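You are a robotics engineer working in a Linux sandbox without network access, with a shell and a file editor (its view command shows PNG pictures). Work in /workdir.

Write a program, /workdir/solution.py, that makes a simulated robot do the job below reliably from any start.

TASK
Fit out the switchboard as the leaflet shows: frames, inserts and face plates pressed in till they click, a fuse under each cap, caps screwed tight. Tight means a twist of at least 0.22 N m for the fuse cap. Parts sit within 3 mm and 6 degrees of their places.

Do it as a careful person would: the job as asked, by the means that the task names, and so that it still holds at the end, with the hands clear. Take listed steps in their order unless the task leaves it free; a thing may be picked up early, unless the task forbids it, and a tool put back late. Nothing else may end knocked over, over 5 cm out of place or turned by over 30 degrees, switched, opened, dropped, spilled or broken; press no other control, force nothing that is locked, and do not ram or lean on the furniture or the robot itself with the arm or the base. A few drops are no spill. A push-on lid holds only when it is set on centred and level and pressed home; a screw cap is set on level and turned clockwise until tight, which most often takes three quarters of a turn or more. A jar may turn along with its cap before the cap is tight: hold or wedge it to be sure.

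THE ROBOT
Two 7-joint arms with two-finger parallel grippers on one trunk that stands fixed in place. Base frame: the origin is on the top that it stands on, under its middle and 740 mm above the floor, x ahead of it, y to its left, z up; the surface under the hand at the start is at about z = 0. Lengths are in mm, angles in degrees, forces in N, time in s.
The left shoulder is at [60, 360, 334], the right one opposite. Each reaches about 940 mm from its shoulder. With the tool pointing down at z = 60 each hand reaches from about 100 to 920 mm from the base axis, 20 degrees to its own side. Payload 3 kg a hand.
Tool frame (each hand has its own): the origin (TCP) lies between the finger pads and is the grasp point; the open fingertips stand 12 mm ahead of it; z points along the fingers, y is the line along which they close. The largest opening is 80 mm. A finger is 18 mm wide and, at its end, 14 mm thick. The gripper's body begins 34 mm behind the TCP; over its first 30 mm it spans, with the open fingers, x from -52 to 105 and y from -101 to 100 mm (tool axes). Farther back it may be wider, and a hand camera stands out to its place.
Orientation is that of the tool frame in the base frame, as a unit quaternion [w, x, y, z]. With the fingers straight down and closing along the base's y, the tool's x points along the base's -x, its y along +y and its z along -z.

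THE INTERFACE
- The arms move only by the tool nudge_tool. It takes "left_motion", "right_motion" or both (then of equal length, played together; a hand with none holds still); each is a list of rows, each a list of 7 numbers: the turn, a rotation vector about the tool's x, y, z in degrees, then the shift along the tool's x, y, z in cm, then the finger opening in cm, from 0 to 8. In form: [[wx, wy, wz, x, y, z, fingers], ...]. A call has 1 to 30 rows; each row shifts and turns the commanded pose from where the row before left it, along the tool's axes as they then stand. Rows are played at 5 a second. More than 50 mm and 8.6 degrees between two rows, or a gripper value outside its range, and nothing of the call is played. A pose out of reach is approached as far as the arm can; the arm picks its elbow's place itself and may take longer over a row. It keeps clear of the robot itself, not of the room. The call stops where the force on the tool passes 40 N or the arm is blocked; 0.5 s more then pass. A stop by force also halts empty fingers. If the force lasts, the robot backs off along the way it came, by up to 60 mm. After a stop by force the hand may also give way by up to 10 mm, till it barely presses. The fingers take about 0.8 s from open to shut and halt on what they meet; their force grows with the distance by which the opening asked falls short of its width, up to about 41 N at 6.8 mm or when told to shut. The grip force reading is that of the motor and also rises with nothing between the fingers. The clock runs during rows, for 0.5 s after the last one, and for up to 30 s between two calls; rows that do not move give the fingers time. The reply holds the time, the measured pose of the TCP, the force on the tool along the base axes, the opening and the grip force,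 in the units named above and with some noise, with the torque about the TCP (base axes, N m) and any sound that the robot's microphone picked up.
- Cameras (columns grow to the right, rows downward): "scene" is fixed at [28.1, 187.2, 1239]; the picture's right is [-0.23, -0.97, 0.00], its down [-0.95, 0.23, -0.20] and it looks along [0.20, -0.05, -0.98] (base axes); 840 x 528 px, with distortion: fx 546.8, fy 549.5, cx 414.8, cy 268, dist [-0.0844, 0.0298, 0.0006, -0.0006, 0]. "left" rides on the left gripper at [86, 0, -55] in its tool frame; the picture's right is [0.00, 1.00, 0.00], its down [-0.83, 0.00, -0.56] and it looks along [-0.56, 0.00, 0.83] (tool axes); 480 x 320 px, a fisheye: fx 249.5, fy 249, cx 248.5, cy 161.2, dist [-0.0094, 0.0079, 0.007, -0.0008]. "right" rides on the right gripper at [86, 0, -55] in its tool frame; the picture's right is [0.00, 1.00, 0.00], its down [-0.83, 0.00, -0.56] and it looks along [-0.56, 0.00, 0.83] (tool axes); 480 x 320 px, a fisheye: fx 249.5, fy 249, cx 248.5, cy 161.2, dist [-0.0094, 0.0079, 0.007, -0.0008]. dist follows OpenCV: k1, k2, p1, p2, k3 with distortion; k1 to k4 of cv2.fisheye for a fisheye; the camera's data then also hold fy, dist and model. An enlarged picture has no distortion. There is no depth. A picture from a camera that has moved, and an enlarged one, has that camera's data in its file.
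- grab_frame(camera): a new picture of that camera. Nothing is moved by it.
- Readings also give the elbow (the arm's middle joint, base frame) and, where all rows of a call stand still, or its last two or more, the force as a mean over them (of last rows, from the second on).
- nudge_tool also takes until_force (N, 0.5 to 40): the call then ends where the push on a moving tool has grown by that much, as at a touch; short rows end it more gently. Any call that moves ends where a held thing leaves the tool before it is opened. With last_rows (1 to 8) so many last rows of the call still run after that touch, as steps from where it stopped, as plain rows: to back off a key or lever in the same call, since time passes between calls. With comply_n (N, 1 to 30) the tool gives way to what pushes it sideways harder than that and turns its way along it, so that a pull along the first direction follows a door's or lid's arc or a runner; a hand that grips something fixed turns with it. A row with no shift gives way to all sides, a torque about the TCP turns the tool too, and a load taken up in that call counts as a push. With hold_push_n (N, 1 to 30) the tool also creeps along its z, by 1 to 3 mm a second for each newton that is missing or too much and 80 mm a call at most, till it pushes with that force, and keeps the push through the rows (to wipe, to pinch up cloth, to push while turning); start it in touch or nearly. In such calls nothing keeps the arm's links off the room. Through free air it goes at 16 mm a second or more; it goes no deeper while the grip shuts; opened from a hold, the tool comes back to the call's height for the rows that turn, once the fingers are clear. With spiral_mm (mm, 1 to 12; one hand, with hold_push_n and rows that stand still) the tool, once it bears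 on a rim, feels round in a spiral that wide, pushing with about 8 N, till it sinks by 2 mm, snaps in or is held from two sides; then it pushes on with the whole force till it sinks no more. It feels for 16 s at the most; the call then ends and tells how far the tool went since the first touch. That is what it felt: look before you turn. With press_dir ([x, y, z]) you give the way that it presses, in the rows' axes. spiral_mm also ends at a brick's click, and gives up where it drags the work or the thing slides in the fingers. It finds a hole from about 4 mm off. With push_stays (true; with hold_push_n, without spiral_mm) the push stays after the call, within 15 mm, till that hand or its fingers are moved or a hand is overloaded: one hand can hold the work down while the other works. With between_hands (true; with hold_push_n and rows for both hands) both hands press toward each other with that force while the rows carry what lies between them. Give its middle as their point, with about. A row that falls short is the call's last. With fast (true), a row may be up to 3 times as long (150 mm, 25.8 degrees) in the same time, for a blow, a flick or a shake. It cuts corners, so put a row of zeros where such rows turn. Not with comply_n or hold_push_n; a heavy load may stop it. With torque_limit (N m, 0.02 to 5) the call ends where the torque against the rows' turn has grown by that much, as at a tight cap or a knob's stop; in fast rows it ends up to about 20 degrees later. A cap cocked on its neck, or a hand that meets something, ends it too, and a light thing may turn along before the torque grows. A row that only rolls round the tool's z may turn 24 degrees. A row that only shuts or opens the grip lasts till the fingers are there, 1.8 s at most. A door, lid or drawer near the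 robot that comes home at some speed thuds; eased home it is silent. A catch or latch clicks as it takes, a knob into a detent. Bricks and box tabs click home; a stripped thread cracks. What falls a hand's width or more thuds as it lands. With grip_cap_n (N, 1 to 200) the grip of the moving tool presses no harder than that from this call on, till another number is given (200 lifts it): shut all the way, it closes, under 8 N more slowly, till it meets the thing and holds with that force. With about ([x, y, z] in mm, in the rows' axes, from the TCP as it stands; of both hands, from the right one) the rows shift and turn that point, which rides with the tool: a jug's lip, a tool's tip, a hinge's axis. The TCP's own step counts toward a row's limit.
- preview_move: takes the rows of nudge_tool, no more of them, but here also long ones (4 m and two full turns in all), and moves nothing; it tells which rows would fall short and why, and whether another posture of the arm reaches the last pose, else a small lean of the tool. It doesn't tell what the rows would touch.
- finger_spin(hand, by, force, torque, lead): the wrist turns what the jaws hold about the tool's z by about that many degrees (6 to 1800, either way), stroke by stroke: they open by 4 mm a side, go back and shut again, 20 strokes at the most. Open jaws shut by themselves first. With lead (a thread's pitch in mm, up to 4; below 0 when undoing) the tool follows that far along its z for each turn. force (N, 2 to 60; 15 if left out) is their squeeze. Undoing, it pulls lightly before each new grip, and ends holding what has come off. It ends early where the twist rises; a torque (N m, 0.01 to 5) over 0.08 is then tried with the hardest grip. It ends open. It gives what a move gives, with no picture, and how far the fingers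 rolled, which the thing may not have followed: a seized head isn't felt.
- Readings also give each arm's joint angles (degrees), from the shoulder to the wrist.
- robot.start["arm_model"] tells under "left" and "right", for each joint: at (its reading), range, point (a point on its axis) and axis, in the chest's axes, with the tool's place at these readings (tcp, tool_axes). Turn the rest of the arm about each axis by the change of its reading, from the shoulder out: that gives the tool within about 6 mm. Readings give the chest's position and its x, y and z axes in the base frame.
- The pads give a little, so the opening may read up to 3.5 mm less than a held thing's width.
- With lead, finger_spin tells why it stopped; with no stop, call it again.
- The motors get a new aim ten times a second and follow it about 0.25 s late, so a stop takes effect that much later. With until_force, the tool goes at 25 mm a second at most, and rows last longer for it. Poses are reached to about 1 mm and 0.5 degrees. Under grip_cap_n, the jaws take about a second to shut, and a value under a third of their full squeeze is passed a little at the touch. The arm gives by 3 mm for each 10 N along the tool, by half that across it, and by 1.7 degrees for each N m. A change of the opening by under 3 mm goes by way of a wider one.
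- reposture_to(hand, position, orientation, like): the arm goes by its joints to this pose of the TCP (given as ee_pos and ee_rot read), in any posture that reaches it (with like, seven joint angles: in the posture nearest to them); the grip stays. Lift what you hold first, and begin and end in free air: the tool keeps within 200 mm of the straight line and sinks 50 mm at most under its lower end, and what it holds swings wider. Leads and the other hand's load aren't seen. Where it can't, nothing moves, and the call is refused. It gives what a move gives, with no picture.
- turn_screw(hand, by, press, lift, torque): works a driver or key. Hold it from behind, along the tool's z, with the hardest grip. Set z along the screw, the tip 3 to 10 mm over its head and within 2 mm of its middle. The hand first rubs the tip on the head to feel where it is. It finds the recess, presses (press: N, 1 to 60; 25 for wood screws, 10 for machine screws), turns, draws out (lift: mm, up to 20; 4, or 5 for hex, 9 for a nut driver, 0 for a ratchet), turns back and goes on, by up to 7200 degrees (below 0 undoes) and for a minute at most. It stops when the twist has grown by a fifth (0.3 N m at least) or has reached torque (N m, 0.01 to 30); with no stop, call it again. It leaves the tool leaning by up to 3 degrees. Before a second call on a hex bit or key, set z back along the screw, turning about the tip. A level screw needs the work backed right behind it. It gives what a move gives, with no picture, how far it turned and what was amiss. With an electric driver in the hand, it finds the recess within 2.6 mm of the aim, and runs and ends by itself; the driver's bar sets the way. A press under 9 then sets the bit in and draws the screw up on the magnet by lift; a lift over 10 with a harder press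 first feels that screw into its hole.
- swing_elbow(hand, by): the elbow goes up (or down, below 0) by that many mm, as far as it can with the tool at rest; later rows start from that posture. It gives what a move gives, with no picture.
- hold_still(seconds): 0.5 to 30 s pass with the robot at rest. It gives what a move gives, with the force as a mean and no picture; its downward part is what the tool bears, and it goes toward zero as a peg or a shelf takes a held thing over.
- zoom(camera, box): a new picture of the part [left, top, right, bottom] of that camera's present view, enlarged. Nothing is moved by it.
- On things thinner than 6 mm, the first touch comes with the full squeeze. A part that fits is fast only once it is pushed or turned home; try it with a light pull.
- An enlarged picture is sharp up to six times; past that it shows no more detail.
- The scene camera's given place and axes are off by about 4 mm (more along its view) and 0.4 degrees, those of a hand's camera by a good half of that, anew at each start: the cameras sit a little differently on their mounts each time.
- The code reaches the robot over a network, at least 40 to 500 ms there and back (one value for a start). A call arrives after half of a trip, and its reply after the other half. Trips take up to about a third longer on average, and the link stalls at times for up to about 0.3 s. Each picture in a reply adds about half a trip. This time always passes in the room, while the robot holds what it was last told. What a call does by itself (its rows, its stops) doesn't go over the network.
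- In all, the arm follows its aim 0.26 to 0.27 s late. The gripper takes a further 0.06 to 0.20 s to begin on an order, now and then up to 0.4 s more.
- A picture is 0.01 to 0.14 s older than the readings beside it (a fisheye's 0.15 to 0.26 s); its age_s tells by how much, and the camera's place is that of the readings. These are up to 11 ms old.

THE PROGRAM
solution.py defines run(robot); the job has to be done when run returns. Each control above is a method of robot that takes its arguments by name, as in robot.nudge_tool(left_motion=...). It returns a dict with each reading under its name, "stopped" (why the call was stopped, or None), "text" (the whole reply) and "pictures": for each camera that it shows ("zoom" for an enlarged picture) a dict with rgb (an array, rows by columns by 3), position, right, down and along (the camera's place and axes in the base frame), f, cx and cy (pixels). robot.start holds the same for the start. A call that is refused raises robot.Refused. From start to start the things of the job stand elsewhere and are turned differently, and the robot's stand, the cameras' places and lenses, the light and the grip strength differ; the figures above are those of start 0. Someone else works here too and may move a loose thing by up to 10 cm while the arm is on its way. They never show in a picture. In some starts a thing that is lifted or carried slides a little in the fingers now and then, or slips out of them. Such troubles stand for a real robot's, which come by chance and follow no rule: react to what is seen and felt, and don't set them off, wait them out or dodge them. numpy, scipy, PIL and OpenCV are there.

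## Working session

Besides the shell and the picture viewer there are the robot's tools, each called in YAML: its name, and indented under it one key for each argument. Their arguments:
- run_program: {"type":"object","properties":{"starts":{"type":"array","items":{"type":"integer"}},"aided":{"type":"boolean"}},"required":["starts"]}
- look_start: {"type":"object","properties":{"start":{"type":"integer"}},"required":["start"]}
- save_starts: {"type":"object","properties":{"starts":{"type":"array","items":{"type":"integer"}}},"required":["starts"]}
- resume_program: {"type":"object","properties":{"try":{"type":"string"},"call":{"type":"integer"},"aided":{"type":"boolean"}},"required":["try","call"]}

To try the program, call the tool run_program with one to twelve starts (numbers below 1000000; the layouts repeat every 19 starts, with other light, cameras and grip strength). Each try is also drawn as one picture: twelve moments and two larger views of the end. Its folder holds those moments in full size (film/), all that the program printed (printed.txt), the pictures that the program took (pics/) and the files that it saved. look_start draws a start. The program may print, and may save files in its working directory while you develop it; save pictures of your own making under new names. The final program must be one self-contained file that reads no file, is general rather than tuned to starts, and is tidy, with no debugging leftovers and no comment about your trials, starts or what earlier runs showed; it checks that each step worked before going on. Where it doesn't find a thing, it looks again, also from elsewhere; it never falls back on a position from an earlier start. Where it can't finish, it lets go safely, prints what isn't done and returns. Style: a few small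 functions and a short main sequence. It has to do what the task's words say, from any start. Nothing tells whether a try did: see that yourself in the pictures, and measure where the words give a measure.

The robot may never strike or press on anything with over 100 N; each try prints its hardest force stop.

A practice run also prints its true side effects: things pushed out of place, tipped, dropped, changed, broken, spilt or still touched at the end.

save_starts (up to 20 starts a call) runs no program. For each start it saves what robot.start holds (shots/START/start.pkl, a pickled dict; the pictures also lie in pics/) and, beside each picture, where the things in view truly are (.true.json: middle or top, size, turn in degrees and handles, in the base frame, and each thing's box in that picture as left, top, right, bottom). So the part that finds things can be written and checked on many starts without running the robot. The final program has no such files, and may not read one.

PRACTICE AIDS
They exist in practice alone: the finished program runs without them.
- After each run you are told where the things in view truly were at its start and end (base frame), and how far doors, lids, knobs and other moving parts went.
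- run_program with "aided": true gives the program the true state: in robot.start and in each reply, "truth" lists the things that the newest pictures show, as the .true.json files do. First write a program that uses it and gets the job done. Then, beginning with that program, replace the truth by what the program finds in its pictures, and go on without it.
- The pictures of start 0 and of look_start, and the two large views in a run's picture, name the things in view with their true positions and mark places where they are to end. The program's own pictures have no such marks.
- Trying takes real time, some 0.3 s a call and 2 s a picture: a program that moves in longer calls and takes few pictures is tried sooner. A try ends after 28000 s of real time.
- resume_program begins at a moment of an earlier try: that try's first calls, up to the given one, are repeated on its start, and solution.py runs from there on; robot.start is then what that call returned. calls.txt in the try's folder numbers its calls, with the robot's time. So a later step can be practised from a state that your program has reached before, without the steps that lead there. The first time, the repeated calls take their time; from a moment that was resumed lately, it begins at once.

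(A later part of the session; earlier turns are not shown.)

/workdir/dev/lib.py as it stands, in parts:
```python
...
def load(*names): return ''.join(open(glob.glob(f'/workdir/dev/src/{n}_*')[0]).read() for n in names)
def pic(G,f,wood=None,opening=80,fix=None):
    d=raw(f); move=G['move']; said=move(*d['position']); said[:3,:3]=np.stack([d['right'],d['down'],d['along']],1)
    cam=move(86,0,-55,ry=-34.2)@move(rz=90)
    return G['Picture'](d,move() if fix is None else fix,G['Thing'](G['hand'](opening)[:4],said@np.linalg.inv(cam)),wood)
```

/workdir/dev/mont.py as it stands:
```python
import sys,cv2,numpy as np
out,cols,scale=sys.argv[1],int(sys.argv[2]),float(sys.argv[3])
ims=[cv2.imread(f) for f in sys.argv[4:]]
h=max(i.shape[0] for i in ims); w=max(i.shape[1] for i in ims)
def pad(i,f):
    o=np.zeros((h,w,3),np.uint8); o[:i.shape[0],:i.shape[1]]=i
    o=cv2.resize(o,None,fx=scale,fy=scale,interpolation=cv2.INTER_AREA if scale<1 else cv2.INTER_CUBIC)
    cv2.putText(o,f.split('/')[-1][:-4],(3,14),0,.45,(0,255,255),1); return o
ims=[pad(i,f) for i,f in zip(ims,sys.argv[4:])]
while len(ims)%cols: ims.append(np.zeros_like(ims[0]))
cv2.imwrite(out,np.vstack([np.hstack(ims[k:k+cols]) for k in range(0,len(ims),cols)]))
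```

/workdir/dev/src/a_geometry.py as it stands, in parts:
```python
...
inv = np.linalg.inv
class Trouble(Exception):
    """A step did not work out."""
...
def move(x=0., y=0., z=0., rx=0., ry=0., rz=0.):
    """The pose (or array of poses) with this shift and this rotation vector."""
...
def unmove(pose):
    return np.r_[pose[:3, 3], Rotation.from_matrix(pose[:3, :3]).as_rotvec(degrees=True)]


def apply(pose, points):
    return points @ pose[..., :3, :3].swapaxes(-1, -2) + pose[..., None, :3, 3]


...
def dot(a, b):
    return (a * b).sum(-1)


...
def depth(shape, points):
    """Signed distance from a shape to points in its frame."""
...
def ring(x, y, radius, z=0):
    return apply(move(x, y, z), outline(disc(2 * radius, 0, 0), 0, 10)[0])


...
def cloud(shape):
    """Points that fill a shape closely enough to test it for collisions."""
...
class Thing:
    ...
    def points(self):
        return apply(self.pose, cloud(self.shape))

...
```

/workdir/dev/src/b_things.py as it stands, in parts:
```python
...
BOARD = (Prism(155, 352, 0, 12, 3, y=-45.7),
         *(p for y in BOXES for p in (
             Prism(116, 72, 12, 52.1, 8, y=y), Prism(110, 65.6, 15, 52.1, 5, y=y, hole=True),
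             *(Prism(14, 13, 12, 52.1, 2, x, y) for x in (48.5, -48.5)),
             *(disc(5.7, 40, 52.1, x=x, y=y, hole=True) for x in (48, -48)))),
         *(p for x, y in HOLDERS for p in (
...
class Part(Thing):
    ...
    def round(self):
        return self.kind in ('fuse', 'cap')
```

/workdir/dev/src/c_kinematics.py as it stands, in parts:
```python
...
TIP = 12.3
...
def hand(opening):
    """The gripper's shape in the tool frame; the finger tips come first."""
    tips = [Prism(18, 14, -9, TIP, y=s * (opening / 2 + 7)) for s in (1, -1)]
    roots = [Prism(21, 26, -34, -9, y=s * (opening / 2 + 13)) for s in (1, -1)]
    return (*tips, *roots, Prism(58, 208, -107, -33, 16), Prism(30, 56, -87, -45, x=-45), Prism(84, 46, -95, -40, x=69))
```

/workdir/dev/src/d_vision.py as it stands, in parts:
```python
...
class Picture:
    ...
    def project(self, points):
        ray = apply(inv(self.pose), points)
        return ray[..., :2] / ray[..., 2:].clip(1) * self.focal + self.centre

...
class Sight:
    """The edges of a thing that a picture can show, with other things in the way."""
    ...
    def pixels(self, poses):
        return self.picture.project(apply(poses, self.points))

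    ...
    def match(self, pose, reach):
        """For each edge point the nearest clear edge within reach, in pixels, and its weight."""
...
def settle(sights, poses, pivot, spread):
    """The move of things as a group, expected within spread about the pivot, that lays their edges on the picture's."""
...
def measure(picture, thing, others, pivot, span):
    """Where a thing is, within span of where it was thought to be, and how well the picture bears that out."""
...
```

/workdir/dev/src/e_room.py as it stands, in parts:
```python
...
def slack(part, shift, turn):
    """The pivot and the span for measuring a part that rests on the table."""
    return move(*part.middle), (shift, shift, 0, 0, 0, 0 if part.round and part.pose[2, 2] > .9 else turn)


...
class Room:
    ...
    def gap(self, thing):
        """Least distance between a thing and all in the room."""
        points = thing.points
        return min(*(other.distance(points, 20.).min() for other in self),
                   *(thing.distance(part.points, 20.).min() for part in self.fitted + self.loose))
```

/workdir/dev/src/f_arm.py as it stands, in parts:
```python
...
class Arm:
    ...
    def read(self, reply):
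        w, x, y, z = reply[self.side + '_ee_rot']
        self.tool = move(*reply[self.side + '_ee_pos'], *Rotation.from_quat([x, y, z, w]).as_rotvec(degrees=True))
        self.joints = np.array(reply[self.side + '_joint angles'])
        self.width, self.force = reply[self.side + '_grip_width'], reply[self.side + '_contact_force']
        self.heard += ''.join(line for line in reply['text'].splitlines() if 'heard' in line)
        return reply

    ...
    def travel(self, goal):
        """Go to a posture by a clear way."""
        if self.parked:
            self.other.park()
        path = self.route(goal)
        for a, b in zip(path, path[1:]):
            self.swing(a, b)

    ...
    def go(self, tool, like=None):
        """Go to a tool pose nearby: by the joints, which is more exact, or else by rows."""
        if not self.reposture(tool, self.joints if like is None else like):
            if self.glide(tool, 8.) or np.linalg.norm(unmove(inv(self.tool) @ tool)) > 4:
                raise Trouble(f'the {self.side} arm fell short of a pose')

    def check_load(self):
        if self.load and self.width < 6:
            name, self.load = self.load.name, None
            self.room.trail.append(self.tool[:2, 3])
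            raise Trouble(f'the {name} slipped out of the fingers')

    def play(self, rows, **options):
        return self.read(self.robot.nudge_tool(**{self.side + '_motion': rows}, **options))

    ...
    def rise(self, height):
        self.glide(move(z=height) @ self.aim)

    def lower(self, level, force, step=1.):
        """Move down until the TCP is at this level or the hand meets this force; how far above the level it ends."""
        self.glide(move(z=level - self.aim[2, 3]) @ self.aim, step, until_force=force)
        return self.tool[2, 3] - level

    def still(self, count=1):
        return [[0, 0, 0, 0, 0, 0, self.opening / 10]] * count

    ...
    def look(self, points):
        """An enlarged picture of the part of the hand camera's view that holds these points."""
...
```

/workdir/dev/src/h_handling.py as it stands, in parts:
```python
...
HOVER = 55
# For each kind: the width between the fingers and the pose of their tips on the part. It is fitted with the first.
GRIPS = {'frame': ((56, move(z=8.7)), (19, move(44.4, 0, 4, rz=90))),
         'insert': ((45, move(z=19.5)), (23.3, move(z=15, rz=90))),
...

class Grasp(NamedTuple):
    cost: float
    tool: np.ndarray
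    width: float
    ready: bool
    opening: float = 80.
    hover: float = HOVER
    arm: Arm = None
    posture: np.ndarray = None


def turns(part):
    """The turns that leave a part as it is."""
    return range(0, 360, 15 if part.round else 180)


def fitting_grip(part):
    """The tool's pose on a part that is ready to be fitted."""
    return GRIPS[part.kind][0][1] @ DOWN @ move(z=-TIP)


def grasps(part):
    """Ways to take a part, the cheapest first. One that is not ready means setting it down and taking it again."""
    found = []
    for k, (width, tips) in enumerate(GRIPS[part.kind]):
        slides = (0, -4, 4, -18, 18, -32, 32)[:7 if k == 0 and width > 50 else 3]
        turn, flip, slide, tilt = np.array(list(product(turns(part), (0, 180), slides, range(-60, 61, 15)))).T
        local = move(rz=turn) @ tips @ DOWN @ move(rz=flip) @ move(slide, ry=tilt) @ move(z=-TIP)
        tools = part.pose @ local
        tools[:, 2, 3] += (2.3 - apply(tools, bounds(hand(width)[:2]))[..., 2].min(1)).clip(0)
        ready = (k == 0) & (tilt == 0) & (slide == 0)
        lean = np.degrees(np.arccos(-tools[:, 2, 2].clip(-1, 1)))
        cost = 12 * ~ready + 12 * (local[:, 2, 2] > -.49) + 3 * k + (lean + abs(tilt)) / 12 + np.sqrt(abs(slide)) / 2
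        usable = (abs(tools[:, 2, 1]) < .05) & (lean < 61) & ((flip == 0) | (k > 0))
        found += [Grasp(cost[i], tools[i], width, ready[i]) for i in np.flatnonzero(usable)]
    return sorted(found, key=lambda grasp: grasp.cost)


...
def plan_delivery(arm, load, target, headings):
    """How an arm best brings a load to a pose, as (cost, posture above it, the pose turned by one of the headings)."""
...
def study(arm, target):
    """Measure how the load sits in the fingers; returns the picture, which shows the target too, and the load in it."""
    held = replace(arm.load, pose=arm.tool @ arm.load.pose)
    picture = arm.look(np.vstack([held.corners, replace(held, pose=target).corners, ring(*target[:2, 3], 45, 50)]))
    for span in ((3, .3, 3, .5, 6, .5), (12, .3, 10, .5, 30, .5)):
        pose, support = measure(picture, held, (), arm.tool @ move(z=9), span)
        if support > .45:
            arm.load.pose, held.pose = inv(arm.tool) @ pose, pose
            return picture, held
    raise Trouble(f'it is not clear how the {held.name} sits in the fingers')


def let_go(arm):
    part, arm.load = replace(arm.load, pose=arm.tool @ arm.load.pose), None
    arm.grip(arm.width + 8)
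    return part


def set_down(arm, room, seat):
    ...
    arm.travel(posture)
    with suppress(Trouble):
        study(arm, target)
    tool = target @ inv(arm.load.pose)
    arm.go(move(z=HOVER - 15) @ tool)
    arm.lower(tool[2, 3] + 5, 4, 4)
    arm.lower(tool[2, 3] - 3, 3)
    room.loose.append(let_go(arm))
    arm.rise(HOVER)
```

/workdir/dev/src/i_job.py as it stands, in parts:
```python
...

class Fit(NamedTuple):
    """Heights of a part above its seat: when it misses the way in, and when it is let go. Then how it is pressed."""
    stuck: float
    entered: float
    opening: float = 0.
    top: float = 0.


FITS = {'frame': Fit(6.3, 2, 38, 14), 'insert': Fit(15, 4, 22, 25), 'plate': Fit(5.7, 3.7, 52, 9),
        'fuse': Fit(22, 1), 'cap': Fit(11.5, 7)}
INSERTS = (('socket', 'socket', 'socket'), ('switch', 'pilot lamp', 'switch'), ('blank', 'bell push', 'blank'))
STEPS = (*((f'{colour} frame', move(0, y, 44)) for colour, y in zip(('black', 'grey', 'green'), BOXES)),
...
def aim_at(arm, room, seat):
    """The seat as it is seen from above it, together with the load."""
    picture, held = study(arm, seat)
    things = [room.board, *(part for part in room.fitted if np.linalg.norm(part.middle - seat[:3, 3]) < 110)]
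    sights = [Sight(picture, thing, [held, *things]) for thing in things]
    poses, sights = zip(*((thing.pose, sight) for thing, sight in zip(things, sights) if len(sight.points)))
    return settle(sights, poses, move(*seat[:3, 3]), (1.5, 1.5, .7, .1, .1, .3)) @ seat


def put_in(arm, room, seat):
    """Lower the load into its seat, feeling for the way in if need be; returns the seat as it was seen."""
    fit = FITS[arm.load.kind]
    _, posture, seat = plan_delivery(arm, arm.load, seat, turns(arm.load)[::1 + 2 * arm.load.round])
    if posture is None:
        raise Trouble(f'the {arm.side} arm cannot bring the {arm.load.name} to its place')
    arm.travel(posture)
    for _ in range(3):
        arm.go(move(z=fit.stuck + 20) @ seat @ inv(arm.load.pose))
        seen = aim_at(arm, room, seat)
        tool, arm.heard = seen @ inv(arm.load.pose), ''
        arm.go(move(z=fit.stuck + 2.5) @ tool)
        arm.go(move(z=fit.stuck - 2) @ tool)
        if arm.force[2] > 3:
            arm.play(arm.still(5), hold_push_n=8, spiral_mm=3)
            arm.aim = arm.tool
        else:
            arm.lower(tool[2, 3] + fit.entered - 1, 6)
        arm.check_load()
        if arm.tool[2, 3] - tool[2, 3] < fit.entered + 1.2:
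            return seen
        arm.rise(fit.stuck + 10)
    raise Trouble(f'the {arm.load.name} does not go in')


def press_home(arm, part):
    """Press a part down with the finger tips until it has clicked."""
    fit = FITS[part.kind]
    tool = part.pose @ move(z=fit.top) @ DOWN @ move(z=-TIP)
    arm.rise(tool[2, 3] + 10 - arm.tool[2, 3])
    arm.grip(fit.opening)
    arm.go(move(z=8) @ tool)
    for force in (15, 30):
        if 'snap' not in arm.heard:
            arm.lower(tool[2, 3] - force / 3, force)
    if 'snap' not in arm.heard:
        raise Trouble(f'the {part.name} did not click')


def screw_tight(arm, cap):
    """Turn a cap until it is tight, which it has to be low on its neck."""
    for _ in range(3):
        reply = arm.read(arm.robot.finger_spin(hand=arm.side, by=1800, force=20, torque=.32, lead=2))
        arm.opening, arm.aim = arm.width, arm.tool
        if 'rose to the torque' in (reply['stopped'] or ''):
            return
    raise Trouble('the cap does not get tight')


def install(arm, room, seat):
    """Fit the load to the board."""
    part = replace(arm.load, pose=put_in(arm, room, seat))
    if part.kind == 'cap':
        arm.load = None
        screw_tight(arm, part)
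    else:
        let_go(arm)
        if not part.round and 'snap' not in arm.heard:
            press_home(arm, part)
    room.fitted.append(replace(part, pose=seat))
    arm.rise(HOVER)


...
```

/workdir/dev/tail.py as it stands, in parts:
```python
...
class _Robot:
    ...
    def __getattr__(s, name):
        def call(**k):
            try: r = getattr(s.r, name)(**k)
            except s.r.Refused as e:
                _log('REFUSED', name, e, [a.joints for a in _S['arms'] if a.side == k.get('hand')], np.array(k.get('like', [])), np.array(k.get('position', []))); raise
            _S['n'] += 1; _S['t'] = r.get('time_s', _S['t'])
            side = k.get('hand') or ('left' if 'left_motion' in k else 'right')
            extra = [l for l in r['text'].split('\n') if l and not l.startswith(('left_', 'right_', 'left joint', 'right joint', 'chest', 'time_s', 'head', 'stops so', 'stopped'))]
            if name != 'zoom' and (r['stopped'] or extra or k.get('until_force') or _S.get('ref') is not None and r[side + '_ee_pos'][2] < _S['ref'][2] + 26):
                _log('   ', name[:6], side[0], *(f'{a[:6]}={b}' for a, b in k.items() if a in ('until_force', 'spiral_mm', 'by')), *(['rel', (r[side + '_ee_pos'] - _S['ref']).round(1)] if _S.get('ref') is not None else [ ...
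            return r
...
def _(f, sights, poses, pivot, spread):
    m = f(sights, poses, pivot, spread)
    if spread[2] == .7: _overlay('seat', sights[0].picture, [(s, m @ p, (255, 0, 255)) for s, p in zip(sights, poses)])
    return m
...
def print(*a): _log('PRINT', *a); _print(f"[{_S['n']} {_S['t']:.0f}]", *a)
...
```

View /tmp/m.png

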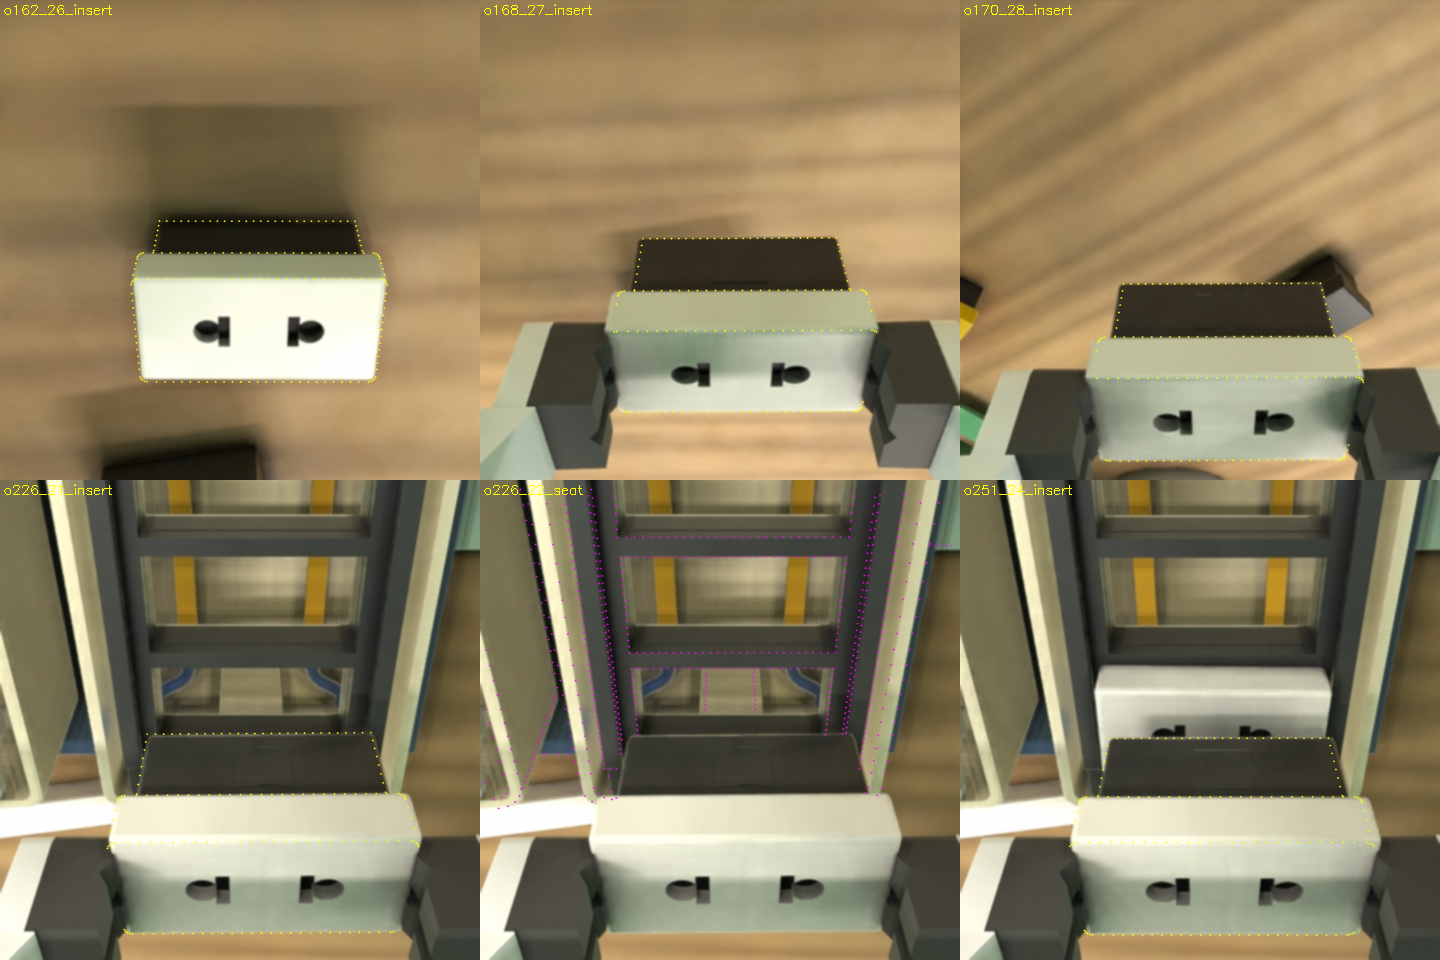

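```bash
cd /workdir; python - <<'E'
p='dev/src/h_handling.py'; s=open(p).read()
a=s.index("GRIPS = {"); b=s.index("class Grasp")
s=s[:a]+'''GRIPS = {'frame': ((28.3, move(z=2.3, rz=90)), (56, move(z=2.3))),
         'insert': ((45, move(z=12)), (23.3, move(z=12, rz=90))),
         'plate': ((74, move(z=2.3)), (23.4, move(48.3, 0, 2.3, rz=90)), (14, move(0, 30, 2.3))),
         'fuse': ((12, move(z=23.5)), (36, move(z=18, rx=90))),
         'cap': ((34, move(z=12)),)}


'''+s[b:]
s=s.replace("[:7 if k == 0 and width > 50 else 3]","[:7 if width > 50 else 3]")
a=s.index("    for span in ((3, .3"); b=s.index("def let_go")
s=s[:a]+'''    for span, most in (((3, .3, 0, .1, .1, .3), 2.5), ((.1, .3, 10, .1, 12, .3), 10), ((12, .3, 12, .5, 40, .5), 30)):
        pose, support = measure(picture, held, (), arm.tool @ move(z=5), span)
        if support > .5 and np.linalg.norm(apply(pose, cloud(held.shape)) - held.points, axis=1).mean() < most:
            arm.load.pose, held.pose = inv(arm.tool) @ pose, pose
            return picture, held
    raise Trouble(f'it is not clear how the {held.name} sits in the fingers')


'''+s[b:]
open(p,'w').write(s)

p='dev/src/i_job.py'; s=open(p).read()
a=s.index('class Fit'); b=s.index('INSERTS =')
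s=s[:a]+'''class Fit(NamedTuple):
    """How high a part rests when it misses the way in; then the opening and the height on it for pressing it."""
    stuck: float
    opening: float = 0.
    top: float = 0.


FITS = {'frame': Fit(6.3, 12, 11), 'insert': Fit(15, 30, 25), 'plate': Fit(5.7, 52, 9), 'fuse': Fit(22), 'cap': Fit(11.5)}
'''+s[b:]
s=s.replace("(1.5, 1.5, .7, .1, .1, .3)","(1.5, 1.5, .05, .05, .05, .3)")
a=s.index('def put_in'); b=s.index('def screw_tight')
s=s[:a]+'''def put_in(arm, room, seat):
    """Lower the load into its seat as far as the fingers can follow; returns the seat as it was seen."""
    stuck = FITS[arm.load.kind].stuck
    _, posture, seat = plan_delivery(arm, arm.load, seat, turns(arm.load)[::1 + 2 * arm.load.round])
    if posture is None:
        raise Trouble(f'the {arm.side} arm cannot bring the {arm.load.name} to its place')
    arm.travel(posture)
    for _ in range(3):
        arm.go(move(z=stuck + 20) @ seat @ inv(arm.load.pose))
        seen = aim_at(arm, room, seat)
        tool, fingers = seen @ inv(arm.load.pose), hand(round(arm.width + 4))
        lowest = next((z for z in np.arange(0, stuck + 3, .5) if room.gap(Thing(fingers, move(z=z) @ tool)) > 0), None)
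        if lowest is None:
            break
        arm.go(move(z=max(stuck, lowest) + 2.5) @ tool)
        arm.heard = ''
        if lowest < stuck - 2:
            arm.go(move(z=stuck - 2) @ tool)
            if arm.force[2] > 3:
                arm.feel()
        if arm.lower(tool[2, 3] + lowest - 4, 8, 1.5) < max(stuck - lowest + 1.5, 5.5):
            return seen
        arm.rise(stuck + 10)
    raise Trouble(f'the {arm.load.name} does not go in')


def press_home(arm, part):
    """Press a part down with the finger tips until it has clicked."""
    fit, grip = FITS[part.kind], fitting_grip(part)
    tools = [part.pose @ move(z=fit.top + TIP - grip[2, 3], rz=turn) @ grip for turn in turns(part)]
    tool = min(tools, key=lambda tool: np.linalg.norm(tool - arm.tool))
    arm.rise(tool[2, 3] + fit.stuck + 4 - arm.tool[2, 3])
    arm.grip(fit.opening)
    arm.go(move(z=fit.stuck + 2) @ tool)
    if arm.lower(tool[2, 3] - 3, 6, 1.5) - 3 > fit.stuck - 1.5:
        arm.feel()
    for force in (15, 30):
        if 'snap' not in arm.heard:
            arm.lower(tool[2, 3] - force / 3 - 2, force)
    if 'snap' not in arm.heard:
        raise Trouble(f'the {part.name} did not click')


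'''+s[b:]
s=s.replace('''    room.fitted.append(replace(part, pose=seat))
    arm.rise(HOVER)
''','''    arm.rise(HOVER)
    pose, support = measure(arm.look(ring(*seat[:2, 3], 65, 60)), part, room.fitted, *slack(part, 4, 4))
    if support < .4 or np.linalg.norm(pose - part.pose) > 2.5:
        raise Trouble(f'the {part.name} does not sit in its place')
    room.fitted.append(replace(part, pose=seat))
''')
open(p,'w').write(s)
p='dev/src/f_arm.py'; s=open(p).read()
s=s.replace('''    def still(self''','''    def feel(self):
        """Feel round for the way in, pressing lightly."""
        self.play(self.still(5), hold_push_n=8, spiral_mm=3)
        self.aim = self.tool
        self.check_load()

    def still(self''')
open(p,'w').write(s)
p='dev/tail.py'; s=open(p).read()
s=s.replace("if spread[2] == .7:","if spread[2] == .05:")
s=s.replace("[:60], *[e[:150] for e in extra])","[:34], *[e[:150].replace(f'the {side} tool went since the first touch', 'went') for e in extra])")
open(p,'w').write(s)
E
dev/build
```

```text
1295 solution.py
```

resume_program:
  try: "021_start2"
  call: 58

```text
start 2: the program ran to its end; ended at 657 s after 330 calls; force stops 0; side effects: none; picture: runs/027_start2/film.png
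truly, at the start (base frame, mm): cartridge fuse middle [399.0, -197.0, 18.0], turned -97.0 degrees; cartridge fuse middle [292.0, -184.0, 18.0], turned 59.0 degrees; socket insert middle [341.0, -291.0, 13.0], turned 100.0 degrees; socket insert middle [188.0, -189.0, 13.0], turned 86.0 degrees; socket insert middle [445.0, -290.0, 13.0], turned 45.0 degrees; face plate middle [481.0, 151.0, 5.0], turned 10.0 degrees; grey mounting frame middle [437.0, 334.0, 7.0], turned -92.0 degrees; switch insert middle [423.0, -431.0, 13.0], turned 175.0 degrees; pilot lamp middle [210.0, 46.0, 13.0], turned 33.0 degrees; switch insert middle [481.0, -384.0, 13.0], turned -172.0 degrees; face plate middle [486.0, 463.0, 5.0], turned -118.0 degrees; green mounting frame middle [131.0, 70.0, 7.0], turned -173.0 degrees; blank insert middle [501.0, 15.0, 13.0], turned -135.0 degrees; bell push middle [212.0, -21.0, 13.0], turned 107.0 degrees; blank insert middle [124.0, -167.0, 13.0], turned 98.0 degrees; face plate middle [410.0, 606.0, 5.0], turned -81.0 degrees
truly, at the end (base frame, mm): cartridge fuse middle [399.0, -197.0, 18.0], turned -97.0 degrees; cartridge fuse middle [292.0, -184.0, 18.0], turned 59.0 degrees; black mounting frame middle [340.0, 228.0, 51.0], turned -90.0 degrees; socket insert middle [340.0, 228.0, 52.0], turned -90.0 degrees; socket insert middle [364.0, 228.0, 52.0], turned -91.0 degrees; socket insert middle [316.0, 228.0, 52.0], turned 90.0 degrees; face plate middle [481.0, 151.0, 5.0], turned 10.0 degrees; grey mounting frame middle [340.0, 142.0, 51.0], turned -90.0 degrees; switch insert middle [364.0, 142.0, 52.0], turned -90.0 degrees; pilot lamp middle [340.0, 142.0, 52.0], turned 90.0 degrees; switch insert middle [481.0, -384.0,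 13.0], turned -172.0 degrees; face plate middle [486.0, 463.0, 5.0], turned -118.0 degrees; green mounting frame middle [340.0, 56.0, 51.0], turned 90.0 degrees; blank insert middle [501.0, 15.0, 13.0], turned -135.0 degrees; bell push middle [212.0, -21.0, 13.0], turned 107.0 degrees; blank insert middle [124.0, -167.0, 13.0], turned 98.0 degrees
[72 130] the black frame slipped out of the fingers; trying again
[73 131] the left arm was stopped: stopped (left hand): the held thing left the tool; the commanded pose is now the measured one; trying again
[82 148] the black frame is not where it was seen; trying again
[254 414] what looked like a switch is a socket; trying again
[385 651] no switch is to be seen
[385 651] Stopped: the switch could not be fitted. Not fitted: switch, blank, bell push, blank, plate, plate, plate, fuse, fuse, cap, cap.
fitted 8 calls 387 sim 656.8 real 410 cpu 79
```

```bash
cd /workdir; cat > dev/log <<'E'
#!/bin/bash
# log RUN FROM TO [grep -v pattern]
cat /workdir/runs/$1*/log.txt | awk -F'[][]' -v a=$2 -v b=$3 '{split($2,c," "); if (c[1]>=a && c[1]<=b) print}' | grep -Ev "${4:-  look}" | sed -E 's/ +/ /g; s/\[ /[/g; s/ \]/]/g; s/^\[([0-9]+) [0-9.]+\]/\1/' | cut -c1-190
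E
chmod +x dev/log; dev/log 027 59 300 "  look|until_=5|until_=4|nudge_ . rel|repost . rel \[.*(1[5-9]|2[0-9])\.[0-9 ]\] F \[[^,]*,[^,]*, -?[01]\."
```

```text
63 found black frame [152. 464. 0. 0. 0. 110.] score 0.62 [-0.33 -0.1 -0.51 0.69]
63 grasp left cost 30 w 28.3 34 STAGE z [-0.66 -0.24 -0.71] hover 27.5 [-21. 9. -14. 170. -13. 46. -4.]
66 measure black frame [0.4 -0.4 -0. -0. -0. -0.44] sup 0.73
72 repost l [287.6, 375.3, 72.3] F [-0.2, -0.5, -0.5] w 0.1 stopped: the held thing left the t
72 PRINT the black frame slipped out of the fingers; trying again
73 repost l [287.6, 375.3, 72.2] F [-0.2, 0.9, 0.1] w 0.1 stopped: the held thing left the t
73 PRINT the left arm was stopped: stopped (left hand): the held thing left the tool; the commanded pose is now the measured one; trying again
77 found black frame [315. 370. 0. 0. 0. 86.4] score 0.61 [-0.36 -0.03 -0.38 0.06]
77 grasp right cost 23 w 56 68 STAGE z [-0. 0. -1.] hover 55 [68. 61. 4. 61. -4. 58. -14.]
82 measure black frame [8.61 4.94 -0. -0. -0. -2.89] sup 0.33
82 PRINT the black frame is not where it was seen; trying again
88 found black frame [345. 446. 0. 0. 0. 90.] score 0.60 [-0.35 -0.06 -0.48 0.09]
88 grasp left cost 20 w 28.3 34 STAGE z [-0.26 0. -0.97] hover 55 [-16. 2. -0. 164. -8. 29. -8.]
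91 measure black frame [-4.54 0.38 -0. -0. 0. -0.23] sup 0.70
98 REFUSED reposture_to it found no way there; nothing moved [array([-11.4, 4.4, 27.9, 157.1, 71.3, -1.7, -110.8])] [-4.9 14.2 33.21 164.49 116.31 -23.49 -179.] [280. 371.82 71.51]
101 measure black frame [1.8 0.6 0. 0. -0.01 -0.21] sup 0.65
104 nudge_ l until_=3 [279.8, 370.2, 16.7] F [-0.6, 0.8, -0.2] w 27.1 row 5: F changed by as much as was
106 set down [280.4 375.2 0.7 0.1 -0. 0.]
111 found black frame [279.4 379.1 0. 0. 0. 0.] score 0.61 [-0.35 -0.06 -0.48 0.09]
111 grasp right cost 10 w 28.3 34 ready z [-0. 0. -1.] hover 55 [55. 66. 32. 61. -33. 61. -4.]
116 measure black frame [1.35 -5.49 -0. -0. 0. 0.34] sup 0.64
124 measure black frame [1.85 -0.71 -0. -0.05 0.09 0.02] sup 0.53
124 seat [0.92 1.32 -0.01 0.01 -0. -0.05] level 58.6
125 repost r rel [-0.1 -0.3 9.1] F [0.6, -0.1, -0.1] w 27.1 
126 repost r rel [0.1 0.2 7.3] F [0.0, -2.0, 3.9] w 27.1 
127 nudge_ r spiral=3 rel [-0.1 -4.1 0.5] F [1.4, 0.9, -0.9] w 27.1 row 5: it sank and bears again, or went: [-0.3, -4.6, -6.9] heard: snap
128 nudge_ r until_=8 rel [-0.1 -4.1 0.5] F [0.6, 0.1, 0.5] w 27.1 row 4: F changed by as much as was
131 measure black frame [-1.06 -2.12 -0. -0. -0. -0.3] sup 0.64
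131 STEP grey frame [340. 143.1 44.]
134 found grey frame [437. 335. 0. 0. 0. -1.8] score 0.72 [-0.35 -0.04 0.37 1.56]
134 grasp right cost 3 w 28.3 34 ready z [-0. 0. -1.] hover 55 [61. 67. 2. 50. -2. 63. -26.]
137 measure grey frame [0.61 -1.13 -0. -0. 0. 0.18] sup 0.75
145 measure grey frame [1.21 -0.17 0. 0.02 -0.03 -0.17] sup 0.54
145 seat [0.06 -0.48 -0.04 -0.02 -0.01 0.09] level 58.6
146 repost r rel [0.3 -0.3 9.1] F [-0.6, 0.1, 0.0] w 27.2 
147 repost r rel [0.3 0.2 7.3] F [-0.3, -1.5, 4.8] w 27.2 
148 nudge_ r spiral=3 rel [0.1 -2. 0.3] F [0.7, 0.3, 1.0] w 27.2 row 5: it sank and bears again, or went: [-0.4, -2.2, -6.8] heard: snap
149 nudge_ r until_=8 rel [0.1 -2. 0.3] F [0.0, 0.7, -0.2] w 27.2 row 3: F changed by as much as was
152 measure grey frame [0.18 -1.15 -0. -0. 0. -0.1] sup 0.67
152 STEP green frame [340.2 57.1 44.]
154 found green frame [132. 70. 0. 0. 0. 97.3] score 0.61 [-0.28 -0.56 -0.09 0.29]
154 grasp right cost 6 w 28.3 34 ready z [0. -0. -1.] hover 55 [27. 23. 46. 146. -44. 24. -76.]
158 measure green frame [-0.51 0.37 -0. 0. 0. -0.47] sup 0.73
167 measure green frame [-1.08 -0.12 -0. 0.08 -0. -0.24] sup 0.54
167 seat [-0.09 -0.59 0.04 0.19 -0.01 0.21] level 58.6
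168 repost r rel [0.2 -0.5 9.] F [0.6, 0.0, 0.0] w 27.3 
169 repost r rel [0.1 0.2 5.2] F [0.2, -0.1, 0.3] w 27.3 
170 nudge_ r until_=8 rel [0. 0.1 -0.1] F [0.3, -2.4, -1.7] w 27.3 row 6: F changed by as much as was heard: snap
173 measure green frame [-0.01 -0.52 -0. -0. 0. 0.05] sup 0.66
173 STEP socket [364.4 229.1 39.]
175 found socket [187.4 -188.6 0. 0. 0. -3.6] score 0.85 [-0.32 -0.08 0.62 0.81]
175 grasp left cost 9 w 45 57 ready z [-0. -0. -1.] hover 55 [67. 27. 9. 124. -8. 30. -101.]
180 measure socket [1. 0.92 -0. 0. 0. -0.57] sup 0.79
189 measure socket [-1.06 0.66 0. 0. 0.01 -0.03] sup 0.70
189 seat [-0.27 0.45 0. 0. -0.02 -0.25] level 63.3
191 repost l rel [0.6 -0.1 12.8] F [-0.5, 0.0, 0.8] w 44.7 
192 nudge_ l until_=8 rel [0.2 0.2 7.2] F [-0.7, -0.1, 0.2] w 44.7 row 6: F changed by as much as was
197 nudge_ l until_=6 rel [1.4 0.6 13.3] F [0.0, 0.0, 0.3] w 30.7 row 14: F changed by as much as wa heard: snap
199 measure socket [-0.32 0.09 0. 0. -0. -0.24] sup 0.87
199 STEP socket [339.9 229.1 39.]
202 found socket [341.4 -290.6 0. 0. 0. 11.4] score 0.81 [-0.4 -0. 0.46 1.01]
202 grasp right cost 13 w 45 57 ready z [-0. 0. -1.] hover 27.5 [52. 7. -24. 170. 47. 4. -30.]
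205 measure socket [-0.04 -0.24 -0. 0. -0. -1.16] sup 0.80
214 measure socket [5.93 0.07 -0. -0. 0.04 0.02] sup 0.47
214 measure socket [-0. -0.36 3.84 0.01 -0.03 -0.07] sup 0.69
214 seat [0.68 0.21 0.03 0.01 -0. -0.11] level 67.2
216 repost r rel [0.1 0.2 14.4] F [-0.8, -1.3, 3.6] w 44.4 
217 nudge_ r spiral=3 rel [0.9 -1. 3.4] F [-1.1, 0.5, 1.5] w 44.4 row 5: it sank and bears again, or went: [0.4, -0.9, 0.2]
218 nudge_ r until_=8 rel [0.9 -1.1 3.5] F [0.0, 3.1, 0.7] w 44.4 row 3: F changed by as much as was
223 nudge_ r until_=6 rel [-1.2 0.8 9.3] F [-0.4, 0.4, 0.4] w 30.4 row 14: F changed by as much as wa heard: snap
225 measure socket [1.23 -0.4 0. -0. 0. -0.03] sup 0.91
225 STEP socket [315.4 229.1 39.]
227 found socket [445.1 -289.9 0. 0. 0. 135.] score 0.84 [-0.41 0. 0.5 1.16]
227 grasp right cost 3 w 45 57 ready z [0. 0. -1.] hover 55 [16. 8. -5. 157. 3. 15. 54.]
231 measure socket [0.04 -0.37 -0. -0. -0. 0.63] sup 0.82
239 measure socket [2.24 -0.16 0. 0. -0.02 -0.05] sup 0.57
239 seat [-0.11 0.92 -0.02 -0.01 0.02 -0.13] level 63.3
241 repost r rel [-1.7 0.4 13.1] F [-3.1, -0.2, 0.9] w 44.3 
242 nudge_ r until_=8 rel [-1.6 0.3 7.1] F [-3.0, -1.1, 2.0] w 44.3 row 7: F changed by as much as was
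247 nudge_ r until_=6 rel [-2.2 0.2 13.3] F [-0.9, -0.4, 0.4] w 30.3 row 14: F changed by as much as wa heard: snap
249 measure socket [-0.19 0.18 0. -0. -0. 0.19] sup 0.87
249 STEP switch [364.5 143.1 39.]
251 found switch [480.8 -384.2 0. 0. 0. 99.6] score 0.73 [-0.38 -0.07 0.18 0.13]
251 grasp right cost 3 w 45 57 ready z [0. 0. -1.] hover 55 [3. 11. -6. 152. 4. 17. 74.]
254 measure switch [0.33 0.67 -0. 0. 0. -1.4] sup 0.67
254 PRINT what looked like a switch is a socket; trying again
256 found switch [422.5 -430.5 0. 0. 0. 86.4] score 0.76 [-0.38 -0.07 0.13 0.13]
256 grasp right cost 4 w 45 57 ready z [-0. 0. -1.] hover 55 [-9. 5. -2. 161. 1. 13. -98.]
259 measure switch [1.16 0.08 -0. 0. -0. -1.1] sup 0.75
267 measure switch [0.25 0.12 0. -0.03 0.02 0.19] sup 0.68
267 seat [-0.09 1.3 -0.01 0. -0.01 0.11] level 63.3
269 repost r rel [0.1 -0.3 13.3] F [-0.5, 0.9, -0.5] w 44.5 
270 nudge_ r until_=8 rel [-0.1 -0.3 7.1] F [-2.2, 0.5, 7.1] w 44.5 
275 nudge_ r until_=6 rel [0. -0.2 13.] F [0.4, -0.5, 0.7] w 30.4 row 14: F changed by as much as wa heard: snap
277 measure switch [-0.42 0.56 -0. 0. -0. -0.16] sup 0.67
277 STEP pilot lamp [340. 143.1 39.]
280 found pilot lamp [210.4 46.4 0. 0. 0. 123.6] score 0.71 [0.28 0.87 -0.23 0.02]
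280 grasp right cost 18 w 23.3 35 STAGE z [-0. 0. -1.] hover 55 [64. 12. 5. 150. -3. 18. 38.]
283 measure pilot lamp [0.18 -0.93 -0. 0. -0. 0.09] sup 0.76
291 measure pilot lamp [0.09 0.15 0. 0.02 -0.01 0.09] sup 0.75
294 nudge_ r until_=3 [560.2, -504.9, 24.1] F [0.5, 0.5, 0.4] w 22.8 row 6: F changed by as much as was
296 set down [560.2 -504.7 -0.2 -0. -0.2 89.8]
298 found pilot lamp [559.8 -505. 0. 0. 0. 90.] score 0.76 [0.14 0.87 -0.25 0.05]
298 grasp right cost 3 w 45 57 ready z [0. -0. -1.] hover 55 [-9. 22. -6. 133. 5. 26. 70.]
```

```bash
cd /workdir; r=runs/027_start2; dev/py dev/mont.py /tmp/m.png 3 0.55 $r/o116* $r/o124* $r/o145* $r/o239*insert*
```

```text
(no output)
```

View /tmp/m.png

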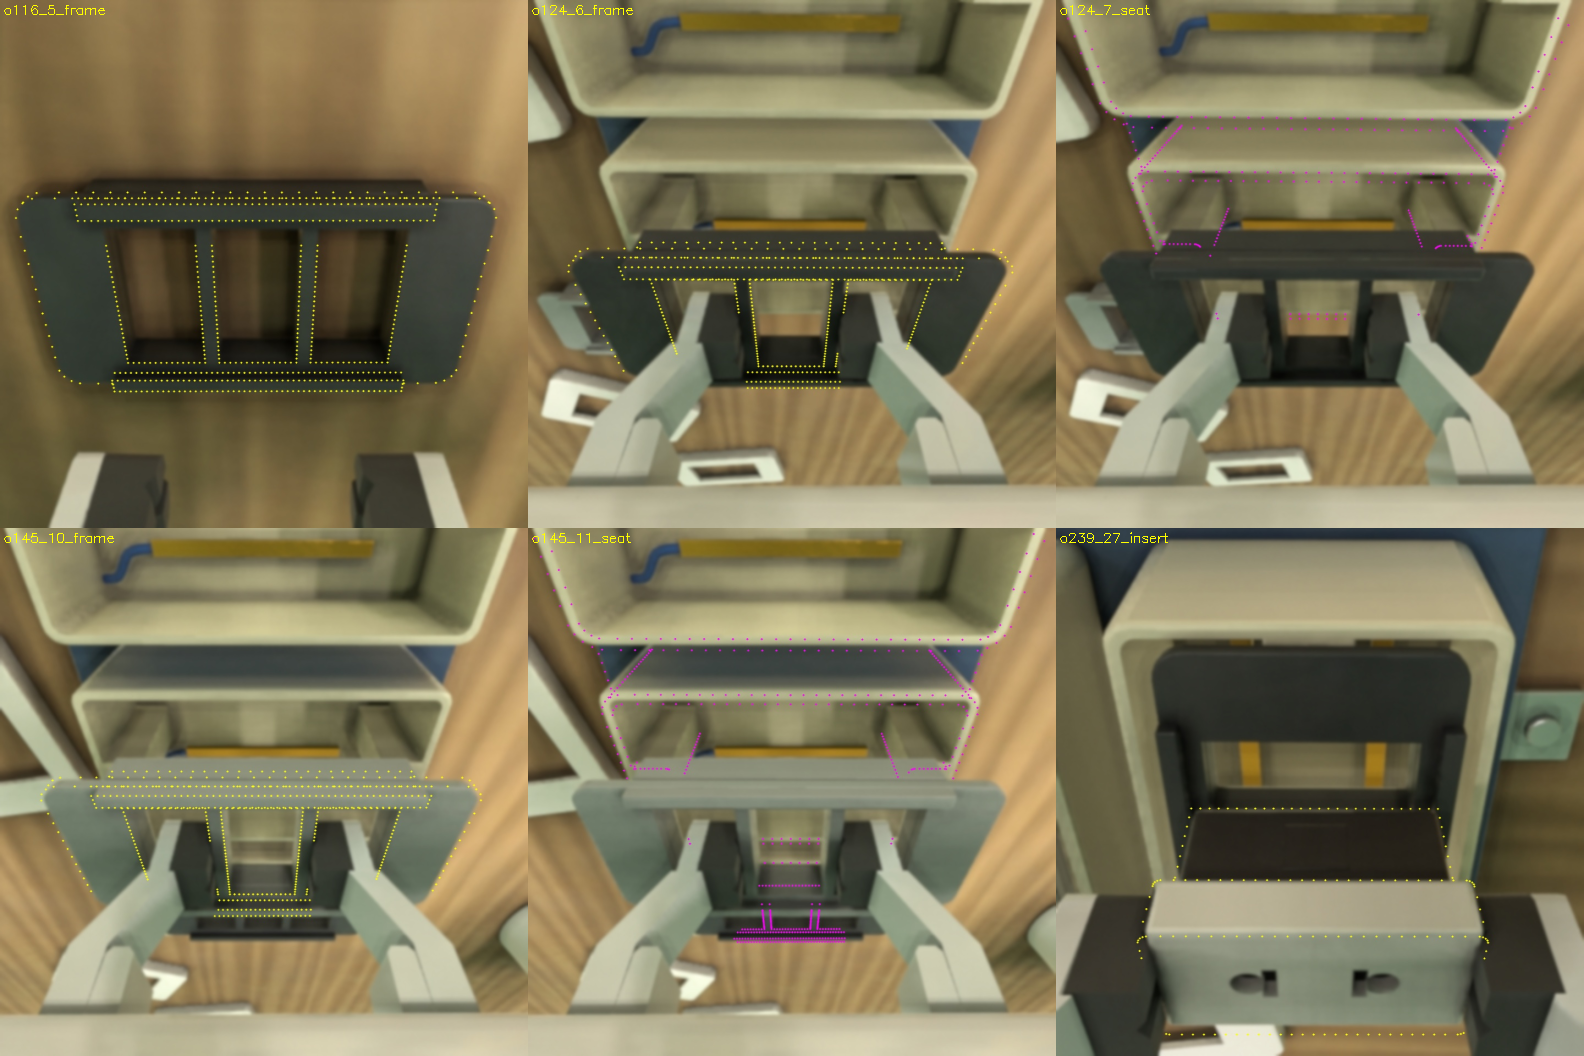

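```bash
cd /workdir; cat dev/lib.py; cat > /tmp/a.py <<'E'
from lib import *
exec(load(*'abcde'))
import glob, json
d=pickle.load(open('runs/027_start2/state00.pkl','rb')); board=Thing(BOARD,d['fixed'][5][1])
for run in sys.argv[1:]:
  for f in sorted(glob.glob(f'runs/{run}/pics/*_zoom.png')):
    j=json.load(open(f[:-4]+'.json'))
    p=pic(globals(),f,np.array([.35,.4]))
    s=Sight(p,board)
    if len(s.points)<300: continue
    c=np.median(apply(board.pose,s.points),0)
    piv=p.pose.copy(); piv[:3,3]=c
    pose,sup=measure(p,board,(),piv,(8,8,8,.3,.3,.6))
    if sup<.6: continue
    dist=np.median(apply(inv(p.pose)@pose,s.points)[:,2])
    print(f[-12:],'f',round(j['f']),'dist',round(dist),unmove(inv(piv)@pose@inv(board.pose)@piv).round(2),round(float(sup),2),len(s.points),p.pose[:3,3].round())
E
dev/py /tmp/a.py 021_start2
```

```text
import sys,time,pickle,os; sys.path.insert(0,'/workdir/dev')
from data import *
def load(*names): return ''.join(open(glob.glob(f'/workdir/dev/src/{n}_*')[0]).read() for n in names)
def pic(G,f,wood=None,opening=80,fix=None):
    d=raw(f); move=G['move']; said=move(*d['position']); said[:3,:3]=np.stack([d['right'],d['down'],d['along']],1)
    cam=move(86,0,-55,ry=-34.2)@move(rz=90)
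    return G['Picture'](d,move() if fix is None else fix,G['Thing'](G['hand'](opening)[:4],said@np.linalg.inv(cam)),wood)
006_zoom.png f 125 dist 347 [ 1.9  -1.19 -1.2   0.68 -0.   -0.2 ] 0.77 2289 [435. 361. 660.]
007_zoom.png f 125 dist 355 [-4.17  5.1  -2.88 -0.18 -0.21  0.2 ] 0.7 1691 [ 435. -359.  661.]
015_zoom.png f 354 dist 470 [ 4.65 -1.32 -2.36 -0.43  0.21 -0.19] 0.79 2089 [500. 267. 489.]
020_zoom.png f 356 dist 479 [ 3.42 -2.29 -3.28  0.07 -0.08 -0.14] 0.77 1495 [130. 267. 489.]
029_zoom.png f 356 dist 411 [-3.31  3.67 -4.45  0.34 -0.11  0.11] 0.77 1493 [500. -71. 491.]
032_zoom.png f 354 dist 479 [-2.08  0.9  -5.44  0.14 -0.14  0.25] 0.76 1557 [130. -70. 490.]
037_zoom.png f 325 dist 202 [-0.31  2.12 -2.09  0.28 -0.25  0.26] 0.75 1745 [422. 108. 225.]
040_zoom.png f 327 dist 215 [-2.15  2.44 -1.8   0.01 -0.41  0.17] 0.72 1577 [341. 264. 225.]
046_zoom.png f 324 dist 207 [-2.54  1.98 -2.08  0.4  -0.24  0.02] 0.7 1383 [261. 227. 225.]
049_zoom.png f 324 dist 200 [-2.3   0.94 -2.8   0.16 -0.33  0.2 ] 0.72 1412 [281.  57. 225.]
051_zoom.png f 324 dist 201 [-1.31  0.79 -2.79  0.1  -0.43  0.15] 0.74 1712 [372.  -3. 225.]
056_zoom.png f 325 dist 201 [ 3.45 -1.05 -2.33  0.46  0.12 -0.16] 0.78 1721 [420. 113. 225.]
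059_zoom.png f 327 dist 213 [ 3.72 -1.35 -2.01  0.03  0.01 -0.23] 0.75 1653 [340. 269. 225.]
061_zoom.png f 322 dist 207 [ 3.32 -1.18 -1.95  0.49 -0.04 -0.07] 0.73 1358 [260. 232. 224.]
065_zoom.png f 324 dist 200 [ 3.27 -1.32 -1.97  0.13  0.12  0.03] 0.74 1415 [280.  62. 224.]
073_zoom.png f 325 dist 202 [ 3.52 -1.31 -1.82 -0.02  0.04 -0.26] 0.76 1683 [370.   2. 225.]
099_zoom.png f 378 dist 344 [ 4.49 -1.39 -2.19 -0.1  -0.14 -0.12] 0.68 594 [280. 376. 349.]
110_zoom.png f 378 dist 315 [ 3.51 -0.61 -1.31  0.12  0.03 -0.13] 0.73 656 [281. 377. 349.]
```

```bash
cd /workdir; cat > /tmp/a.py <<'E'
from lib import *
exec(load(*'abcde'))
import glob, json
from scipy.optimize import least_squares
def fit(shape, views, free, spread=(3,3,3,1,1,1)):
    # views: list of (picture, pose); free: list of (prism indices, field)
    shape=list(shape)
    for it in range(3):
        A=[];B=[]
        for k,(p,pose) in enumerate(views):
            sh=tuple(shape); s=Sight(p,Thing(sh,pose)); c=np.median(apply(pose,s.points),0)
            pose=settle([s],[pose],move(*c),spread)@pose; views[k]=p,pose
            pix,w=s.match(pose,.8); r=dot(s.pixels(pose)-pix,s.across)/s.scale; w=w/np.sqrt(1+(r/.3)**2)
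            proj=lambda pts,P: dot(p.project(apply(P,pts))-pix,s.across)/s.scale
            J=np.array([(proj(s.points,move(*c)@move(*d)@move(*-c)@pose)-r)/1e-3 for d in np.eye(6)*1e-3]).T
            cols=[]
            for idx,f in free:
                dp=np.zeros_like(s.points)
                for i in idx:
                    q=shape[i]; on=(abs(depth([q._replace(hole=False)],s.points))<.05)
                    if f=='length': dp[on,0]=np.sign(s.points[on,0]-q.x)*.5*(abs(s.points[on,0]-q.x)>q.length/2-q.radius-.1)
                    if f=='width': dp[on,1]=np.sign(s.points[on,1]-q.y)*.5*(abs(s.points[on,1]-q.y)>q.width/2-q.radius-.1)
                    if f=='top': dp[on&(abs(s.points[:,2]-q.top)<.05),2]=1
                    if f=='bottom': dp[on&(abs(s.points[:,2]-q.bottom)<.05),2]=1
                cols.append((proj(s.points+1e-3*dp,pose)-r)/1e-3)
            C=np.array(cols).T*w[:,None]; J=J*w[:,None]; r=r*w
            J=np.vstack([J,np.diag(.3/np.array(spread))]); C=np.vstack([C,np.zeros((6,len(free)))]); r=np.r_[r,np.zeros(6)]
            Q=np.linalg.qr(J)[0]; A.append(C-Q@(Q.T@C)); B.append(r-Q@(Q.T@r))
        A=np.vstack(A+[np.eye(len(free))*.3]); B=np.r_[np.concatenate(B),np.zeros(len(free))]
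        x=-np.linalg.lstsq(A,B,rcond=None)[0]
        for (idx,f),d in zip(free,x):
            for i in idx: shape[i]=shape[i]._replace(**{f:round(float(getattr(shape[i],f)+d),2)})
        print([(i[0],f,getattr(shape[i[0]],f)) for i,f in free])
    return tuple(shape)
if __name__=='__main__':
  d=pickle.load(open('runs/027_start2/state00.pkl','rb')); board=Thing(BOARD,d['fixed'][5][1])
  views=[]
  for n in (37,40,46,49,51,56,59,61,65,73):
    p=pic(globals(),f'runs/021_start2/pics/{n:03d}_zoom.png',np.array([.35,.4]))
    views.append((p,measure(p,board,(),board.pose,(8,8,6,.3,.3,.6))[0]))
  free=[((0,),'length'),((0,),'width'),((0,),'top'),((0,),'bottom'),((1,7,13),'length'),((1,7,13),'width'),((2,8,14),'length'),((2,8,14),'width'),((1,7,13),'bottom'),((19,22),'length'),((19,22),'width'),((19,22),'top'),((20,21,23,24),'top')]
  sh=fit(BOARD,views,free)
  for p,pose in views:
    c=np.median(apply(pose,Sight(p,Thing(sh,pose)).points),0); piv=p.pose.copy(); piv[:3,3]=c
    print(unmove(inv(piv)@pose@inv(board.pose)@piv).round(2))
E
dev/py /tmp/a.py
```

```text
[(0, 'length', 155.55), (0, 'width', 352.36), (0, 'top', 11.62), (0, 'bottom', -0.42), (1, 'length', 116.13), (1, 'width', 72.12), (2, 'length', 109.77), (2, 'width', 65.51), (1, 'bottom', 13.4), (19, 'length', 44.47), (19, 'width', 44.21), (19, 'top', 33.88), (20, 'top', 45.97)]
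[(0, 'length', 155.95), (0, 'width', 352.74), (0, 'top', 11.15), (0, 'bottom', -0.05), (1, 'length', 116.22), (1, 'width', 72.2), (2, 'length', 109.65), (2, 'width', 65.52), (1, 'bottom', 13.65), (19, 'length', 44.84), (19, 'width', 44.4), (19, 'top', 33.7), (20, 'top', 45.94)]
[(0, 'length', 156.15), (0, 'width', 352.93), (0, 'top', 10.92), (0, 'bottom', 0.49), (1, 'length', 116.28), (1, 'width', 72.25), (2, 'length', 109.61), (2, 'width', 65.57), (1, 'bottom', 13.75), (19, 'length', 45.02), (19, 'width', 44.55), (19, 'top', 33.62), (20, 'top', 45.94)]
[-0.29  2.19 -2.22  0.4  -0.33  0.3 ]
[-2.13  2.39 -1.63 -0.   -0.39  0.18]
[-2.49  2.05 -1.75  0.15 -0.2   0.03]
[-2.32  0.91 -2.58  0.04 -0.41  0.15]
[-1.21  0.73 -2.6   0.1  -0.43  0.15]
[ 3.37 -1.1  -2.19  0.13  0.15 -0.19]
[ 3.76 -1.4  -1.84 -0.    0.02 -0.24]
[ 3.33 -1.2  -1.62  0.2   0.04 -0.02]
[ 3.26 -1.34 -1.79  0.07  0.01 -0.02]
[ 3.53 -1.31 -1.76 -0.06  0.17 -0.24]
```

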